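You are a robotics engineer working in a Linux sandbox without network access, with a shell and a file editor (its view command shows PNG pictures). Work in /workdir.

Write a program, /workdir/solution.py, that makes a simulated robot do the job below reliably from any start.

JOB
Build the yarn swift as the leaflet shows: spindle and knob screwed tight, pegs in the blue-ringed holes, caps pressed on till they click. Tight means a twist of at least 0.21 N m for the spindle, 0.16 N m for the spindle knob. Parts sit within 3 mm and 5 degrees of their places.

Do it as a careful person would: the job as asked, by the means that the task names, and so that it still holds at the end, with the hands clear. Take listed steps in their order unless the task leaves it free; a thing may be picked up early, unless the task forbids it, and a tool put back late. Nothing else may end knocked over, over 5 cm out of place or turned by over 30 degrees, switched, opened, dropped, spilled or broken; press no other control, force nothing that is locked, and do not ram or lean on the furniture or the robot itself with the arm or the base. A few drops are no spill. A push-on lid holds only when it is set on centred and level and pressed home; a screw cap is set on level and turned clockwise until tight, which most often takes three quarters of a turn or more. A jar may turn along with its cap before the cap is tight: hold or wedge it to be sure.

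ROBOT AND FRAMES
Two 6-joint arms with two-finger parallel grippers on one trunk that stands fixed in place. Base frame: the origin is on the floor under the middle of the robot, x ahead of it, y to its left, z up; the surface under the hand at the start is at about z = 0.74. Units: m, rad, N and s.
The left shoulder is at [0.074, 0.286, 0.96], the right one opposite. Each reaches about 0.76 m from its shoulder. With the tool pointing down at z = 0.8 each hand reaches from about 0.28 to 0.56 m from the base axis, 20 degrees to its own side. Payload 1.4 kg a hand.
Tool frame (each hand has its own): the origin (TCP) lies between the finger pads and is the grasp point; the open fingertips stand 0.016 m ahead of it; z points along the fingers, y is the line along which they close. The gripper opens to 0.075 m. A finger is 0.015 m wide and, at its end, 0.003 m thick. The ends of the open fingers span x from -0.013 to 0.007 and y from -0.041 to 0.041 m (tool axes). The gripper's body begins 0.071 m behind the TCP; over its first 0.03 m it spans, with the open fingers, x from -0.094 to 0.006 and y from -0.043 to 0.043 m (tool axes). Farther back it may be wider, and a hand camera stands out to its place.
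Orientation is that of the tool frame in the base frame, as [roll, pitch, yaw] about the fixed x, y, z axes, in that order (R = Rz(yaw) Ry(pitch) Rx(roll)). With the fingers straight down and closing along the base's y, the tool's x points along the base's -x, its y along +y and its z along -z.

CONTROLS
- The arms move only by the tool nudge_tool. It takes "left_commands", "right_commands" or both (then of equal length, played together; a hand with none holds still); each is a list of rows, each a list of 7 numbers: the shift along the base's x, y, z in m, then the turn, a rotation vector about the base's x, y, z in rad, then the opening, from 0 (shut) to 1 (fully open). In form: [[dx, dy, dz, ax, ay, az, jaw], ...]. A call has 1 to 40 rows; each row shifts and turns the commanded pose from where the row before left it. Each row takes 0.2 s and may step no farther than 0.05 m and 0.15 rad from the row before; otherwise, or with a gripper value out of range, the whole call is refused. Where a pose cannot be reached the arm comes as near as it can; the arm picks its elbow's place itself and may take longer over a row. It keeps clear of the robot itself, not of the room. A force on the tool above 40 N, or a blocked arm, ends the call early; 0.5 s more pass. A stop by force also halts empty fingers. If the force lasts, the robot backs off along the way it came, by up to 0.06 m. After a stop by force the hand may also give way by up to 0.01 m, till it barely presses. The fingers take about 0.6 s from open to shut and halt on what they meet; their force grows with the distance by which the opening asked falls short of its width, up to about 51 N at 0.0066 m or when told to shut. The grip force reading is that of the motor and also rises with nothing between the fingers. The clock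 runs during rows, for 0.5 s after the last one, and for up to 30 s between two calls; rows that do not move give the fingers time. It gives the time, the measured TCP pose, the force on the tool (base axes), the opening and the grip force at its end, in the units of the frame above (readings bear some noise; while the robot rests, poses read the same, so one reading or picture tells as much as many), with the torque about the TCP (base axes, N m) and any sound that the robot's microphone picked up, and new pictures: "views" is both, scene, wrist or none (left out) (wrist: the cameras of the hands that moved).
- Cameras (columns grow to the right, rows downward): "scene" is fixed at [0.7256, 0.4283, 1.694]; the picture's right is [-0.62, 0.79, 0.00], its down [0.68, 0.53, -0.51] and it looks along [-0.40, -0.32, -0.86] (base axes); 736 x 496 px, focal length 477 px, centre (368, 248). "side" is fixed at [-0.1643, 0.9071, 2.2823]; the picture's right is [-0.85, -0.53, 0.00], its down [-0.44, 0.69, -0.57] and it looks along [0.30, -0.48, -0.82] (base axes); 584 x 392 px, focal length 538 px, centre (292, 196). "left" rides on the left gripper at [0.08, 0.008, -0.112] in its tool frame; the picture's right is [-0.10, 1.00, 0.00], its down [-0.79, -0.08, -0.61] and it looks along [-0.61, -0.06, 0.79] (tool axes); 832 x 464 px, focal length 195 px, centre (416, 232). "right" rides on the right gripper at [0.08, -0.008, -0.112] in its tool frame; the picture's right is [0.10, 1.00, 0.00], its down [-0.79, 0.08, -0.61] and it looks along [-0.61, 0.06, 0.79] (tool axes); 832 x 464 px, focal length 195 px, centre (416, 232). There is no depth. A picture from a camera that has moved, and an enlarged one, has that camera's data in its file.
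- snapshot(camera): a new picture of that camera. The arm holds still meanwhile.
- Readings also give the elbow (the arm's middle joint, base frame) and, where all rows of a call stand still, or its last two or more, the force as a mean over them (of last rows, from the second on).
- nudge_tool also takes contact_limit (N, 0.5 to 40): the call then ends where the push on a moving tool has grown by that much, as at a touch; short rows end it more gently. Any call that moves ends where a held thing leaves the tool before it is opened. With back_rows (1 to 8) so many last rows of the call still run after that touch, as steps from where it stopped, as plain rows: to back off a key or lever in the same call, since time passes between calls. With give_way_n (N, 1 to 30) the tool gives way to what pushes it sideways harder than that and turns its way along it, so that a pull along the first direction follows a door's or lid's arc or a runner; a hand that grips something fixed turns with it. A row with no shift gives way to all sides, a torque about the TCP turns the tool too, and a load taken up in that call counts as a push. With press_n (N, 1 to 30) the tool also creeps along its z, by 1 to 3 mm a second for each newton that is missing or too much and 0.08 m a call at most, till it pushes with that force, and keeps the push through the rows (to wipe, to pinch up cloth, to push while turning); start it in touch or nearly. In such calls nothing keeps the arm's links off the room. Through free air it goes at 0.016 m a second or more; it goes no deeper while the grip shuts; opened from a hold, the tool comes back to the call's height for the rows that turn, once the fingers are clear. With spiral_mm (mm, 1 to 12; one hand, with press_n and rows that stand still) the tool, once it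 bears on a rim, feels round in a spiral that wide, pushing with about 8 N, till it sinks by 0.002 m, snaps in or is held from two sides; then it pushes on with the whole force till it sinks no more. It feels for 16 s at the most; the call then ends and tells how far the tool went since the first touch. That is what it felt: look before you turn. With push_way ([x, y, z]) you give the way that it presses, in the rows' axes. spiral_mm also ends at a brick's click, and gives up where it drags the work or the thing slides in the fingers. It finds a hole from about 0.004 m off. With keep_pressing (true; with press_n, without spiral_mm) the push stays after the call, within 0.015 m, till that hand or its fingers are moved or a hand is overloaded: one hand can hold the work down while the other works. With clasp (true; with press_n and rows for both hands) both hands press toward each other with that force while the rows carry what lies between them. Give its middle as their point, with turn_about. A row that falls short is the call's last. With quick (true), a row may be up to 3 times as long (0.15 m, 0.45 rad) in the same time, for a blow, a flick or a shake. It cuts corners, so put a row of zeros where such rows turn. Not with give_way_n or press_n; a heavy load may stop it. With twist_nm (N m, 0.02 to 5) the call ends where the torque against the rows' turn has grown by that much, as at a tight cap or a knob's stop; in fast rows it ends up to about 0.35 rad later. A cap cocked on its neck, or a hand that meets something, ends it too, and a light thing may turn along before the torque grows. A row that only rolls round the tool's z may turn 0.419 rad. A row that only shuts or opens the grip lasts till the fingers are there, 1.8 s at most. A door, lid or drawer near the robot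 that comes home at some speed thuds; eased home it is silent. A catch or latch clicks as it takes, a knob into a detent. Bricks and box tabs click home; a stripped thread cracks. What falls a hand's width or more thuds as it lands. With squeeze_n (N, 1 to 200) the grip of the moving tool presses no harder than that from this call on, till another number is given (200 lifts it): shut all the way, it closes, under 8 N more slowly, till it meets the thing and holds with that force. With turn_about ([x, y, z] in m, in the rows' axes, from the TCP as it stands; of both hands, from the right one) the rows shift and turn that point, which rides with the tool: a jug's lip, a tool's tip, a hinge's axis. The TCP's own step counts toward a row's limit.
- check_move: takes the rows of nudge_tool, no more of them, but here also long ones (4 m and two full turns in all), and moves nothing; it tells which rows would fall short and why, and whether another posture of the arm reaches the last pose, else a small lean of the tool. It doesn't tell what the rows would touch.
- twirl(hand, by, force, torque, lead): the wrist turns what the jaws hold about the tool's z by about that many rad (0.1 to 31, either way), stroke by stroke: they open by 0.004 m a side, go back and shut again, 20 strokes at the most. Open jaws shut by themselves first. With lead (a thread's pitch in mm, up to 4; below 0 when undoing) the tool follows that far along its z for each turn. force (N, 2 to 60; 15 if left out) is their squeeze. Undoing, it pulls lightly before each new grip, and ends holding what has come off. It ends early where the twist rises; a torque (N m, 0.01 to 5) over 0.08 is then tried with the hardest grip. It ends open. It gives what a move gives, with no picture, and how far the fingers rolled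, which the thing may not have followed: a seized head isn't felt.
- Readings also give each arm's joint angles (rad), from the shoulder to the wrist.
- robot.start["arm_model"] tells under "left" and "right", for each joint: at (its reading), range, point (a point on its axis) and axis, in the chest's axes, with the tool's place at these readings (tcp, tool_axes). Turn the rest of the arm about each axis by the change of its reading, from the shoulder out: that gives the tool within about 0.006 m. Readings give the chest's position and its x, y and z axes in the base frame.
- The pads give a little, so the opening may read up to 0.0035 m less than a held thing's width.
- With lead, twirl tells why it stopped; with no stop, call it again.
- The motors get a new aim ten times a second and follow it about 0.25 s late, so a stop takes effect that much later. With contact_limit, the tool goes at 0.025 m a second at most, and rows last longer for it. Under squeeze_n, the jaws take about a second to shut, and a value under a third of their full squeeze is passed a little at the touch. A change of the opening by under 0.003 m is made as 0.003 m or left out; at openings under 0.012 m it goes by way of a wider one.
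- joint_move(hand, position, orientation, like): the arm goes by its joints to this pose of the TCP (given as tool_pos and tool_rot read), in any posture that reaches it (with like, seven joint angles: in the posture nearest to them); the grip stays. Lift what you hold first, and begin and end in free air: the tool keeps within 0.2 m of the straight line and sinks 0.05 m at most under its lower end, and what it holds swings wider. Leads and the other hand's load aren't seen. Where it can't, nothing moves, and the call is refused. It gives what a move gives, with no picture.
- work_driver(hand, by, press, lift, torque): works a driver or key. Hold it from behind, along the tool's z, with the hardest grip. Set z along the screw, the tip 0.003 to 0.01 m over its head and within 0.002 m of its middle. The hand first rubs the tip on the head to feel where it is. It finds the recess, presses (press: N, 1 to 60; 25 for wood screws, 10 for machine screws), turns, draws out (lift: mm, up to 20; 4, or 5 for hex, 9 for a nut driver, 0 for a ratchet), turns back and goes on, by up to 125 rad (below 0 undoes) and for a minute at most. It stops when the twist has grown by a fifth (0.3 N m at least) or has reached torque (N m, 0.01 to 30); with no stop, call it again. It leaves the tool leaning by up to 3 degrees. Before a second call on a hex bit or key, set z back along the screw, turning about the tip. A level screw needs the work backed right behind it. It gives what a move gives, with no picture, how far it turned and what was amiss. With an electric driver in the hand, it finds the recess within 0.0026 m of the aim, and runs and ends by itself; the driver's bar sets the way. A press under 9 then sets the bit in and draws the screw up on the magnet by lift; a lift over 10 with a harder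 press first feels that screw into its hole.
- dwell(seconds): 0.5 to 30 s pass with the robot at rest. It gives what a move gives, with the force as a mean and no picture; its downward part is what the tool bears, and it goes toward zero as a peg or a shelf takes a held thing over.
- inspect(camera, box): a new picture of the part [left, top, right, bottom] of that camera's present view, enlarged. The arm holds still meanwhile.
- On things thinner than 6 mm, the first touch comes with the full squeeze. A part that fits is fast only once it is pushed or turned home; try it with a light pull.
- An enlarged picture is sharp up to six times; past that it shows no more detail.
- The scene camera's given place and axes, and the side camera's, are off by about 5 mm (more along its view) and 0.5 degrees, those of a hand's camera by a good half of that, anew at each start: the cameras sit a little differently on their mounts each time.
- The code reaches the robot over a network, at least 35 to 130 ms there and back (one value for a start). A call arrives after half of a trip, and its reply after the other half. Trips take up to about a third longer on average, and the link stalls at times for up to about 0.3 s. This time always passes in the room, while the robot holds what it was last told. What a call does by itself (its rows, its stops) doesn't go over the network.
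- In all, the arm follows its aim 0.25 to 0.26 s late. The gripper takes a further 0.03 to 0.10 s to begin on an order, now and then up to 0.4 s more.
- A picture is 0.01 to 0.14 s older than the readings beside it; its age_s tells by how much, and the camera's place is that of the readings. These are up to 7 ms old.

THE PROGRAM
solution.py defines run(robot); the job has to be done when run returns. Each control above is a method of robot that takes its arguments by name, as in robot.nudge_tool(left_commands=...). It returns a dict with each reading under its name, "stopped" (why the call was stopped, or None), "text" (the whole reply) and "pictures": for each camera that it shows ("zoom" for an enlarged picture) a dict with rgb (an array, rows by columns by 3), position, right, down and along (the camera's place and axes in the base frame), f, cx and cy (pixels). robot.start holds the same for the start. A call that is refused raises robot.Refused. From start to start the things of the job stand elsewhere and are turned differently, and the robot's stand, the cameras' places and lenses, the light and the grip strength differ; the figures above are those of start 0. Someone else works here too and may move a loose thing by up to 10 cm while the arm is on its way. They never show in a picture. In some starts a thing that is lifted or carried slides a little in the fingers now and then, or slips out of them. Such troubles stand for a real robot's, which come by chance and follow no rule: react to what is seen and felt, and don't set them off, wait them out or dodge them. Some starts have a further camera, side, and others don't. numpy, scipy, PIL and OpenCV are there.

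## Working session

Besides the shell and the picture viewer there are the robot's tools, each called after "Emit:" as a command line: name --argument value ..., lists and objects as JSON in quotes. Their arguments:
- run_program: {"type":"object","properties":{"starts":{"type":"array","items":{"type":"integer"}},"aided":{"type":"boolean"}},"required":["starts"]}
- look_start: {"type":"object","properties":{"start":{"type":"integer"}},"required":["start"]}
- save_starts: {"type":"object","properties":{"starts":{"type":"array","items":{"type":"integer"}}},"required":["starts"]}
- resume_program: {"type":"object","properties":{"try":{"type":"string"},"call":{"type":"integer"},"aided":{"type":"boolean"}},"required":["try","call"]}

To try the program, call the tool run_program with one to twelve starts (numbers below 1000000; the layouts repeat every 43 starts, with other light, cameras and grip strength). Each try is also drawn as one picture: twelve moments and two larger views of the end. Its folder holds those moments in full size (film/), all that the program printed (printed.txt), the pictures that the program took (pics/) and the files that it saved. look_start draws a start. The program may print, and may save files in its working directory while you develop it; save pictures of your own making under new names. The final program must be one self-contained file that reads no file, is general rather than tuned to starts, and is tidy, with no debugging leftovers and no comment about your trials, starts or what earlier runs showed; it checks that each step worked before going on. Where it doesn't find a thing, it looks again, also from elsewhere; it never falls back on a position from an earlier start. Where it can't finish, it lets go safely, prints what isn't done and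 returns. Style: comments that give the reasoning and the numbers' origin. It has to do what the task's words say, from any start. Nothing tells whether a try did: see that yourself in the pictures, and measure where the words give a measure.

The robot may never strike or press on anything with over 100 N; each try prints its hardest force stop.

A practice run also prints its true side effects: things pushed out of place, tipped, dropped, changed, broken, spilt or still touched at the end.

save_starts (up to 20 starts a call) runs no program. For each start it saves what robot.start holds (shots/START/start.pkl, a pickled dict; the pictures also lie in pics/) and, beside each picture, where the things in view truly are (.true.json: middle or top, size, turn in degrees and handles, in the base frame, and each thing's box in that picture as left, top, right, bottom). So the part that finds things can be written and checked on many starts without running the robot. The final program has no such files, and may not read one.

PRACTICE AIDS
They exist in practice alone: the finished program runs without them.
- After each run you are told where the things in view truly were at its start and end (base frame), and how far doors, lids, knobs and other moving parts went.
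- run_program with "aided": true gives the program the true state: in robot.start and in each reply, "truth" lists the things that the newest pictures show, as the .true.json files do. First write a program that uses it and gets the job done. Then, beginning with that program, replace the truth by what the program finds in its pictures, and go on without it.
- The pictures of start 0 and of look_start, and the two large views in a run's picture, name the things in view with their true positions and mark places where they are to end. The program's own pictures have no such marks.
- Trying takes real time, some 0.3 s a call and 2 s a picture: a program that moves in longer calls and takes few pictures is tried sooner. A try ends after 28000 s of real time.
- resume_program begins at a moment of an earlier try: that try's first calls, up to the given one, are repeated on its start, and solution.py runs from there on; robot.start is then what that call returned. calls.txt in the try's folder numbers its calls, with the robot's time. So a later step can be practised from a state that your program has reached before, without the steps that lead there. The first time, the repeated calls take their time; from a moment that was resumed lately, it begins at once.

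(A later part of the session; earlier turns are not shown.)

```bash
cd /workdir; ls; ls src dev runs; wc -l src/*.py dev/*.py
```

```text
dev
pics
runs
shots
solution.py
src
start0
dev:
__pycache__
build.sh
dbg.py
lib.py
main.py
mock.py
replay.py
util.py

runs:
002_start0
003_start6
004_start0
004_start16
004_start2
005_start7
006_start0
006_start1
007_start0
008_start0
009_start0
010_start0
011_start0
011_start2
012_start1
012_start10
012_start11
012_start14
012_start16
012_start4
012_start5
012_start6
012_start8
012_start9
013_start14
013_start6

src:
a_geometry.py
b_shapes.py
c_vision.py
d_kinematics.py
e_arm.py
f_search.py
g_bench.py
h_survey.py
i_plan.py
j_hands.py
k_job.py
   95 src/a_geometry.py
  149 src/b_shapes.py
  271 src/c_vision.py
   45 src/d_kinematics.py
  175 src/e_arm.py
  189 src/f_search.py
  106 src/g_bench.py
   99 src/h_survey.py
  230 src/i_plan.py
  178 src/j_hands.py
   39 src/k_job.py
   53 dev/dbg.py
   43 dev/lib.py
   25 dev/main.py
   30 dev/mock.py
   15 dev/replay.py
   34 dev/util.py
 1776 total
```

```bash
cd /workdir; cat src/a_geometry.py src/b_shapes.py src/c_vision.py
```

```text
import collections
import functools
import itertools

import cv2
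import numpy as np
from scipy.spatial import ConvexHull
from scipy.spatial.transform import Rotation

MM = 0.001
DEG = np.pi / 180
X, Y, Z = np.eye(3)


class Trouble(Exception):
    """A step can't be done."""


class Slipped(Exception):
    """What a hand held has left its fingers."""


# ---------------------------------------------------------------- poses (4 x 4 matrices)

def rot(vector):
    return cv2.Rodrigues(np.asarray(vector, float))[0]


def rotvec(R):
    return Rotation.from_matrix(R).as_rotvec()


def unit(v):
    return v / (np.linalg.norm(v, axis=-1, keepdims=True) + 1e-12)


def norm(v):
    return float(np.linalg.norm(v))


def angle(a, b):
    return float(np.arccos(np.clip(unit(a) @ unit(b), -1, 1)))


def wrap(a, period=2 * np.pi):
    return (a + period / 2) % period - period / 2


def swing(a, b):
    """The smallest turn that takes direction a to direction b."""
    return rot(unit(np.cross(a, b)) * angle(a, b))


def pose(p=(0, 0, 0), R=np.eye(3)):
    T = np.eye(4)
    T[:3, :3], T[:3, 3] = R, p
    return T


def flat(p, yaw=0.0):
    return pose(p, rot(Z * yaw))


def yaw_of(T):
    return float(np.arctan2(T[1, 0], T[0, 0]))


def inv(T):
    return pose(-T[:3, :3].T @ T[:3, 3], T[:3, :3].T)


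def apply(T, points):
    return np.asarray(points) @ T[:3, :3].T + T[:3, 3]


def shifted(T, shift):
    return pose(T[:3, 3] + shift, T[:3, :3])


def turned(T, R, about):
    return pose(about + R @ (T[:3, 3] - about), R @ T[:3, :3])


def stepped(T, step):
    """T after a step: a shift, then a turn about T's origin, both in the outer frame's axes."""
    return pose(T[:3, 3] + step[:3], rot(step[3:]) @ T[:3, :3])


def step_between(A, B):
    return np.r_[B[:3, 3] - A[:3, 3], rotvec(B[:3, :3] @ A[:3, :3].T)]


def spread(xy, z, tilt, yaw):
    """A pose's covariance from its standard deviations in mm and degrees."""
    return np.diag(np.array([xy * MM, xy * MM, z * MM, tilt * DEG, tilt * DEG, yaw * DEG]) ** 2)


# ---------------------------------------------------------------- shapes
# All sizes are in mm and were measured in enlarged pictures of the parts.

# Each colour as log brightness against the table's mat, log(red / green) and log(green / blue).
COLOURS = {
    "mat": (0.0, -0.09, 0.2), "pale": (0.05, 0.16, 0.34), "dark": (-0.45, 0.22, 0.21),
    "grey": (0.05, -0.02, 0.02), "black": (-0.8, 0.01, 0.03), "steel": (0.1, 0.01, 0.03),
    "white": (0.33, 0.01, 0.03), "teal": (-0.1, -0.62, 0.01), "hole": (-1.3, 0.2, 0.2),
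    "red": (-0.2, 0.53, 0.12), "blue": (-0.04, -0.15, -0.23), "yellow": (0.13, 0.03, 0.44),
    "paper": (0.25, 0.04, 0.09),
}
COLOUR = {name: i for i, name in enumerate(COLOURS)}
PALETTE = np.array(list(COLOURS.values()))


class Solid:
    """A convex piece of one colour: its faces as planes, its edges with the faces that meet there."""

    def __init__(self, corners, colour):
        self.corners = np.asarray(corners, float) * MM
        self.colour = COLOUR.get(colour, -1)
        hull = ConvexHull(self.corners)
        _, first, face = np.unique(hull.equations.round(6) + 0.0, axis=0, return_index=True, return_inverse=True)
        self.planes = hull.equations[first]
        edges = [(*np.delete(triangle, k), face[i], face[j])
                 for i, triangle in enumerate(hull.simplices)
                 for k, j in enumerate(hull.neighbors[i]) if i < j and face[i] != face[j]]
        a, b, self.face_a, self.face_b = np.array(edges).T
        self.starts, self.ends = self.corners[a], self.corners[b]
        self.sharp = np.sum(self.planes[self.face_a, :3] * self.planes[self.face_b, :3], 1) < np.cos(50 * DEG)
        self.middle = (self.corners.min(0) + self.corners.max(0)) / 2
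        self.radius = np.linalg.norm(self.corners - self.middle, axis=1).max()

    def height(self, points):
        """How far the points lie outside each face's plane."""
        return points @ self.planes[:, :3].T + self.planes[:, 3]

    def hit(self, eye, rays):
        """How far along each unit ray the solid begins (inf for a miss), and on which face."""
        rate = rays @ self.planes[:, :3].T
        t = -self.height(eye) / np.where(np.abs(rate) < 1e-9, 1e-9, rate)
        entry = np.where(rate < 0, t, -np.inf)
        near = entry.max(1)
        met = (near > 0) & (near < np.where(rate >= 0, t, np.inf).min(1))
        return np.where(met, near, np.inf), entry.argmax(1)


def box(xs, ys, zs, colour):
    return Solid(list(itertools.product(xs, ys, zs)), colour)


def lathe(profile, colour, sides=32):
    """A turned piece about z from its (radius, height) profile."""
    turn = np.arange(sides) * 2 * np.pi / sides
    return Solid([(r * np.cos(a), r * np.sin(a), z) for r, z in profile for a in turn], colour)


def rod(radius, z0, z1, colour, sides=32):
    return lathe([(radius, z0), (radius, z1)], colour, sides)


class Shape:
    """Solids, and circles on them: (x, z, radius, +1 if seen from above else -1, inner, outer colour)."""

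    def __init__(self, solids, circles=(), is_round=False, weight=0.0):
        self.solids, self.circles, self.is_round, self.weight = solids, circles, is_round, weight
        self.corners = np.vstack([solid.corners for solid in solids])
        self.low, self.high = self.corners.min(0), self.corners.max(0)
        self.middle = (self.low + self.high) / 2
        self.radius = np.linalg.norm(self.corners - self.middle, axis=1).max()

    def points(self):
        """Points on the edges, some 6 mm apart, to test for contact with."""
        points = np.vstack([np.linspace(a, b, int(norm(b - a) / 0.006) + 2)
                            for solid in self.solids for a, b in zip(solid.starts, solid.ends)])
        points = np.vstack([self.corners, points])
        return points[np.unique(np.round(points / 0.004), axis=0, return_index=True)[1]]

    def filling(self):
        """Points spread evenly through the shape, and their colours."""
        points = np.random.default_rng(0).uniform(self.low, self.high, (20000, 3))
        inside = np.array([(solid.height(points).max(1) < 0) & (solid.colour >= 0) for solid in self.solids])
        chosen = np.flatnonzero(inside.any(0))[:int(np.clip(self.radius / MM * 1.5, 80, 1000))]
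        return points[chosen], np.array([solid.colour for solid in self.solids])[inside.argmax(0)[chosen]]

    def bulk(self):
        """The middle of what has the main colour."""
        points, colours = self.filling
        return points[colours == np.bincount(colours).argmax()].mean(0)

    def gap(self, points, enough):
        """The least distance of the points from the shape, up to enough; a little short beside its edges."""
        points = points[np.all((points > self.low - enough) & (points < self.high + enough), 1)]
        return min([enough] + [solid.height(points).max(1).min() for solid in self.solids if len(points)])


def lapped_bar(length, width, height, colour, notch_up, hole=0.0, rings=False, extra=()):
    """A bar along x, its origin under its middle. The half-lap notch has 0.4 mm of play a side."""
    ys, notch = (-width / 2, width / 2), width / 2 + 0.4
    web = (0, height / 2) if notch_up else (height / 2, height)
    solids = [box((-length / 2, -notch), ys, (0, height), colour), box((notch, length / 2), ys, (0, height), colour),
              box((-notch, notch), ys, web, colour), *extra]
    circles = [(0, web[1], hole, 1, "hole", colour)] if hole else []
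    if rings:
        for side, (x, ring) in itertools.product((-1, 1), ((90, "white"), (120, "yellow"), (150, "blue"), (180, "red"))):
            circles += [(side * x, height, 9.6, 1, ring, colour), (side * x, height, 4.4, 1, "hole", ring)]
    return Shape(solids, circles, weight=1.5)


PALE_FOOT = lapped_bar(280, 40, 24, "pale", True, extra=[rod(3.8, 12, 38, "steel", 16)])
DARK_FOOT = lapped_bar(280, 40, 24, "dark", False, hole=4.6)
PALE_ARM = lapped_bar(400, 36, 20, "pale", True, hole=6.6, rings=True)
DARK_ARM = lapped_bar(400, 36, 20, "dark", False, hole=6.6, rings=True)
SPINDLE = Shape([rod(15.7, 0, 18, "black"), rod(6, 18, 51, "steel", 24), rod(3.8, 51, 63, "steel", 16)], is_round=True)
BUSH = Shape([rod(22, 0, 12, "white", 48)], [(0, 12, 6.4, 1, "grey", "white")], is_round=True)
KNOB = Shape([rod(10, 0, 10, "black"), rod(17.6, 10, 22, "black")], is_round=True)
PEG = Shape([rod(4, 0, 14, "pale", 16), rod(8, 14, 109, "pale", 24), rod(4, 109, 117, "pale", 16)], is_round=True)
CAP = Shape([lathe([(15, 0), (15, 14), (11, 17.5), (5, 19.6)], "teal")], is_round=True)
RACK = Shape([box((-140, 140), (-100, 100), (0, 8), "grey"), box((90, 130), (-100, 100), (8, 24), "grey")])
RACK_PLATE = 8 * MM
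RACK_HOLES = np.array([(110, y, 10) for y in (-75, -25, 25, 75)]) * MM
FULL_RACK = Shape(RACK.solids + [Solid((solid.corners + hole) / MM, "pale") for hole in RACK_HOLES for solid in PEG.solids[1:2]])
REST = Shape([box((-110, 110), (-100, 100), (0, 6), "grey"), box((-98, -82), (-100, 100), (6, 16), "grey"),
              box((82, 98), (-100, 100), (6, 16), "grey")])
TABLE = Shape([box((-386, 386), (-626, 626), (-20, 0), "mat"), box((-398, 398), (-638, 638), (-20, -0.3), "pale")])
LEAFLET = Shape([Solid([(x + back, y, z) for x, z in ((0, 0), (150, 262)) for back in (0, 5) for y in (-210, 210)], "paper"),
                 Solid([(x, y, z) for x, z in ((10, 0), (195, 0), (130, 210)) for y in (-205, 205)], None)])


@functools.cache
def hand_shape(opening_mm):
    """Fingers, body and camera in the tool frame. A finger is a wedge: (z, back x, front x, thickness)."""
    cuts = ((14.5, -6, 5, 3), (-13, -26, 6, 7.5), (-45, -46, 7, 23), (-72, -90, 8, 24))
    solids = [Solid([(x, side * (opening_mm / 2 + y), z) for z, back, front, thick in pair
                     for x in (back, front) for y in (0, thick)], "black")
              for side in (-1, 1) for pair in zip(cuts, cuts[1:])]
    return Shape(solids + [box((-94, 7), (-46, 46), (-90, -66), "black"), box((-77, -11), (-33, 33), (-200, -90), None),
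                           box((66, 94), (-21, 21), (-128, -100), None), box((-11, 80), (-15, 15), (-160, -115), None)])


# The arm's links and the robot's stand, a little larger than they look; check_move gave the stand's extent.
LINK_SHAPES = [Shape([rod(radius, -30, length + 30, None, 8)]) for radius, length in ((45, 264), (52, 252), (55, 74))]
STAND = Shape([box((-150, 168), (-460, 460), (-190, -103), None), box((-60, 50), (-60, 60), (-103, 500), None),
               *(box((10, 110), (y - 50, y + 50), (-103, 40), None) for y in (-300, 300))])


# ---------------------------------------------------------------- pictures and model fitting

class Body:
    """A rigid thing and its pose in its parent's frame (the base frame if there is none).

    cov tells how sure that pose is, and play how far it may have changed by the next look.
    """

    def __init__(self, name, shape=None, T=None, parent=None, cov=None):
        self.name, self.shape, self.parent = name, shape, parent
        self.local = np.eye(4) if T is None else T
        self.cov = self.play = cov

    @property
    def T(self):
        return self.local if self.parent is None else self.parent.T @ self.local

    @property
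    def p(self):
        return self.T[:3, 3]

    @property
    def axis(self):
        return self.T[:3, 2]

    @property
    def middle(self):
        return apply(self.T, self.shape.middle)

    def put(self, T, cov=None):
        self.local = T if self.parent is None else inv(self.parent.T) @ T
        self.cov = self.cov if cov is None else cov

    def attach(self, parent):
        T, self.parent = self.T, parent
        self.put(T)

    def rides_on(self, other):
        return self is other or (self.parent is not None and self.parent.rides_on(other))


class Picture:
    """A picture, the body of its camera (x right, y down, z along the view) and the robot's bodies in its way."""

    def __init__(self, data, camera, robot):
        self.rgb = np.array(data["rgb"], np.float32)
        # In bright light pale wood's red is cut off at 255; it is put back as 1.17 times its green.
        red, green, blue = np.moveaxis(self.rgb, -1, 0)
        np.maximum(red, 1.17 * green, out=red, where=(red > 248) & (blue < 0.83 * green))
        self.camera, self.robot = camera, robot
        self.f, self.centre = data["f"], np.array([data["cx"], data["cy"]])
        self.size = np.array(self.rgb.shape[1::-1])

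    def keep(self):
        """Part the picture from its camera, so that it stays good when the hand moves on."""
        old = self.camera
        self.camera = Body("still", T=old.T, cov=old.cov)
        self.robot = [Body(body.name, body.shape, body.local, body.parent and self.camera) for body in self.robot]
        return self

    def project(self, points):
        seen = apply(inv(self.camera.T), points)
        return self.centre + self.f * seen[..., :2] / np.maximum(seen[..., 2:], 1e-4)

    def rays(self, pixels):
        ahead = (np.asarray(pixels, float) - self.centre) / self.f
        return unit(np.concatenate([ahead, np.ones_like(ahead[..., :1])], -1)) @ self.camera.T[:3, :3].T

    def on_plane(self, pixels, z):
        rays, eye = self.rays(pixels), self.camera.p
        return eye + rays * (z - eye[2]) / np.minimum(rays[..., 2:], -1e-3)

    def holds(self, pixels, margin=2):
        return np.all((pixels > margin) & (pixels < self.size - margin), -1)

    def sample(self, pixels):
        grid = (pixels - 0.5).astype(np.float32)
        return cv2.remap(self.rgb, grid[..., 0], grid[..., 1], cv2.INTER_LINEAR, borderMode=cv2.BORDER_REPLICATE)


def tones_of(rgb):
    """Colours as in COLOURS. The 10 added levels keep dark grain from counting."""
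    r, g, b = np.moveaxis(np.log(rgb + 10), -1, 0)
    return np.stack([(r + g + b) / 3, r - g, g - b], -1)


def camera_pose(data):
    axes = np.array([data["right"], data["down"], data["along"]]).T
    return pose(data["position"], Rotation.from_matrix(axes).as_matrix())


def trace(bodies, eye, rays):
    """What each ray meets first: distance, body and solid (by index), colour (each -1 for none), face normal."""
    distance, normal = np.full(len(rays), np.inf), np.zeros((len(rays), 3))
    owner, piece, colour = np.full((3, len(rays)), -1)
    for index, body in enumerate(bodies):
        T = body.T
        start, ways = apply(inv(T), eye), rays @ T[:3, :3]
        for number, solid in enumerate(body.shape.solids):
            to = solid.middle - start
            near = np.flatnonzero((to @ to - np.maximum(ways @ to, 0) ** 2 < solid.radius ** 2)
                                  | (to @ to < solid.radius ** 2))
            if len(near):
                t, face = solid.hit(start, ways[near])
                first = t < distance[near]
                near = near[first]
                distance[near], owner[near], piece[near], colour[near] = t[first], index, number, solid.colour
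                normal[near] = solid.planes[face[first], :3] @ T[:3, :3].T
    return distance, owner, piece, colour, normal


def edge_points(shape, eye, spacing):
    """Points along the edges that face an eye: place, direction, and (solid, -1, -1) or a circle's (-1, colours)."""
    points, ways, kinds = [], [], []
    for number, solid in enumerate(shape.solids):
        facing = solid.height(eye) > 0
        a, b = facing[solid.face_a], facing[solid.face_b]
        shown = np.flatnonzero((a != b) | (a & solid.sharp))
        if not len(shown):
            continue
        spans = solid.ends[shown] - solid.starts[shown]
        lengths = np.linalg.norm(spans, axis=1)
        ends = np.cumsum(lengths)
        at = np.arange(spacing / 2, ends[-1], spacing)
        edge = np.searchsorted(ends, at)
        points.append(solid.ends[shown][edge] - spans[edge] * ((ends[edge] - at) / lengths[edge])[:, None])
        ways.append(unit(spans[edge]))
        kinds.append(np.tile([number, -1, -1], (len(at), 1)))
    for x, z, radius, side, inner, outer in shape.circles:
        if (eye[2] - z * MM) * side > 0:
            turn = np.linspace(0, 2 * np.pi, max(8, int(2 * np.pi * radius * MM / spacing)), endpoint=False)
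            out = np.c_[np.cos(turn), np.sin(turn), 0 * turn]
            points.append((np.array([x, 0, z]) + radius * out) * MM)
            ways.append(np.cross(Z * side, out))
            kinds.append(np.tile([-1, COLOUR[inner], COLOUR[outer]], (len(turn), 1)))
    return np.vstack(points), np.vstack(ways), np.vstack(kinds)


class Edges:
    """The edges of one body that a picture should show, and where along their normals they are found."""

    def __init__(self, picture, body, bodies):
        self.picture, self.body = picture, body
        T, eye = body.T, picture.camera.p
        size = body.shape.radius
        spacing = max(3 * norm(body.middle - eye) / picture.f, size / 25 if size < 0.1 else size / 50)
        local, ways, kinds = edge_points(body.shape, apply(inv(T), eye), spacing)
        points = apply(T, local)
        pixels = picture.project(points)
        along = picture.project(points + 0.1 * MM * ways @ T[:3, :3].T) - pixels
        keep = picture.holds(pixels, 5) & ((points - eye) @ picture.camera.axis > 0.02)
        local, points, pixels, kinds = local[keep], points[keep], pixels[keep], kinds[keep]
        normals = unit(along[keep])[:, ::-1] * [-1, 1]
        distance = np.linalg.norm(points - eye, axis=1)
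        scale = picture.f / ((points - eye) @ picture.camera.axis)

        # A ray on either side of an edge tells what lies there, and whether something hides the edge.
        aside = normals * np.maximum(1.0, 0.5 * MM * scale)[:, None]
        both = trace(bodies + picture.robot, eye, picture.rays(np.vstack([pixels - aside, pixels + aside])))
        depth, owner, piece, colour, face = (np.stack(np.split(value, 2), 1) for value in both)
        own, circle = owner == bodies.index(body), kinds[:, 0] < 0
        itself = own & ((piece == kinds[:, :1]) | circle[:, None])
        beyond = depth - distance[:, None]
        hidden = (~itself & (beyond < -2 * MM)).any(1) | (circle & (beyond < -5 * MM).any(1))
        seamless = ((colour[:, 0] == colour[:, 1]) & (np.abs(beyond) < 5 * MM).all(1)
                    & (np.sum(face[:, 0] * face[:, 1], 1) > 0.8))
        keep = ~hidden & np.where(circle, own.all(1), itself.any(1) & ~seamless)
        colour = np.where(circle[:, None], kinds[:, 1:], colour)
        keep &= (colour >= 0).all(1)
        self.local, self.normals, self.colours, self.scale = local[keep], normals[keep], colour[keep], scale[keep]
        self.crease = self.colours[:, 0] == self.colours[:, 1]
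        self.found, self.weight = pixels[keep], np.zeros(keep.sum())

    def search(self, reach):
        """Take the best step between the two expected colours within reach (m) of each edge point."""
        if not len(self.local):
            return
        picture = self.picture
        pixels = picture.project(apply(self.body.T, self.local))
        limit = np.clip(reach * self.scale, 2.5, 60)
        stride = np.maximum(0.7, limit / 16)[:, None]
        offsets = np.arange(-22, 23) * stride
        line = pixels[:, None] + offsets[..., None] * self.normals[:, None]
        beside = self.normals[:, None, ::-1] * [-1, 1] * np.maximum(1.0, 0.3 * MM * self.scale)[:, None, None]
        tones = tones_of(np.mean([picture.sample(line + k * beside) for k in (-1, 0, 1)], 0))
        before = (tones[:, 1:-7] + tones[:, 2:-6]) / 2
        after = (tones[:, 6:-2] + tones[:, 7:-1]) / 2
        offsets = offsets[:, 4:-4]

        # Shade changes brightness much and hue little, so hue counts threefold.
        weights = np.array([1, 3, 3])
        step = (after - before) * weights
        slope = np.sum((tones[:, 5:-3] - tones[:, 3:-5]) * weights * unit(step), -1)
        expected = PALETTE[self.colours][:, None]
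        leeway = 0.06 + 0.3 * np.abs(expected[..., 1:])
        misfit = np.sum(((np.stack([before, after], 2)[..., 1:] - expected[..., 1:]) / leeway) ** 2, (2, 3))
        misfit += ((step[..., 0] - expected[..., 1, 0] + expected[..., 0, 0]) / 0.5) ** 2
        strength = np.linalg.norm(step, axis=-1)
        score = strength ** 2 / (strength ** 2 + 0.15 ** 2) / (1 + misfit / 6) ** 2
        peak = (slope >= np.roll(slope, 1, 1)) & (slope >= np.roll(slope, -1, 1)) & (slope > 0.04)
        score *= peak & (np.abs(offsets) <= limit[:, None]) & picture.holds(line[:, 4:-4], 3)
        best = np.argmax(score * np.sqrt(np.minimum(slope, 0.6).clip(0)) * np.exp(-0.7 * (offsets / limit[:, None]) ** 2), 1)
        best = best.clip(1, offsets.shape[1] - 2)
        rows = np.arange(len(best))
        low, top, high = (slope[rows, best + k] for k in (-1, 0, 1))
        between = np.clip(0.5 * (low - high) / np.minimum(low - 2 * top + high, -1e-6), -0.5, 0.5)
        self.found = pixels + self.normals * (offsets[rows, best] + between * stride[:, 0])[:, None]
        self.weight = score[rows, best] * np.where(self.crease, 0.5, 1.0)

    def misses(self):
        """How far each edge lies from where it was found (m, across the view), and how that grows as it moves."""
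        picture = self.picture
        points = apply(self.body.T, self.local)
        camera = picture.camera.T
        seen = apply(inv(camera), points)
        pixels = picture.centre + picture.f * seen[:, :2] / seen[:, 2:]
        slant = -np.sum(self.normals * seen[:, :2], 1) / seen[:, 2]
        rate = np.c_[self.normals, slant] @ camera[:3, :3].T
        return points, np.sum((pixels - self.found) * self.normals, 1) / self.scale, rate

    def matched(self):
        """For each edge between two colours, whether it was found where the model has it."""
        tolerance = 0.5 * MM + 0.8 / self.scale
        return ((np.abs(self.misses()[1]) < tolerance) & (self.weight > 0.1))[~self.crease]


def fit(pictures, fitted, free, bodies, reaches):
    """Move the free bodies (parts, hands, cameras) till the fitted ones' edges lie on the pictures' edges.

    Each free body is held to its former pose by its covariance, which is then replaced by the new one.
    The search narrows through the given reaches (mm). Returns each fitted body's matched share and count.
    """
    former = [body.T if body.parent is None else body.local for body in free]
    priors = [np.linalg.inv(body.cov) for body in free]
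    for reach in reaches:
        seen = [Edges(picture, body, bodies) for picture in pictures for body in fitted]
        seen = [edges for edges in seen if len(edges.local)]
        for edges in seen:
            edges.search(reach * MM)
        for width in (0.6, 0.35, 0.25):
            H, g = np.zeros((6 * len(free),) * 2), np.zeros(6 * len(free))
            for edges in seen:
                points, miss, rate = edges.misses()
                # An edge is good to 0.3 px and 0.15 mm; beyond some 30 points of a body, errors are shared.
                noise = np.hypot(0.3 / edges.scale, 0.15 * MM)
                scatter = np.maximum(noise, 0.25 * reach * MM)
                weight = edges.weight / (1 + (miss / np.maximum(2 * noise, width * reach * MM)) ** 2) ** 2
                weight /= scatter ** 2 * max(1, len(miss) / 30)
                J = np.zeros((len(miss), 6 * len(free)))
                for i, body in enumerate(free):
                    sign = int(edges.body.rides_on(body)) - int(edges.picture.camera.rides_on(body))
                    if sign:
                        axes = np.eye(3) if body.parent is None else body.parent.T[:3, :3]
                        J[:, 6 * i:6 * i + 6] = sign * np.c_[rate @ axes, np.cross(points - body.p, rate) @ axes]
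                H += J.T @ (J * weight[:, None])
                g += J.T @ (weight * miss)
            for i, body in enumerate(free):
                block = slice(6 * i, 6 * i + 6)
                H[block, block] += priors[i]
                g[block] += priors[i] @ step_between(former[i], body.local)
                if body.shape is not None and body.shape.is_round:
                    H[6 * i + 3:6 * i + 6, 6 * i + 3:6 * i + 6] += 1e4 * np.outer(body.local[:3, 2], body.local[:3, 2])
            cov = np.linalg.inv(H)
            for body, step in zip(free, (-cov @ g).reshape(-1, 6)):
                body.local = stepped(body.local, step)
    for i, body in enumerate(free):
        body.cov = cov[6 * i:6 * i + 6, 6 * i:6 * i + 6]
    matches = {body: np.concatenate([edges.matched() for edges in seen if edges.body is body] + [[]]) for body in fitted}
    return {body: (match.mean() if len(match) else 0.0, len(match)) for body, match in matches.items()}
```

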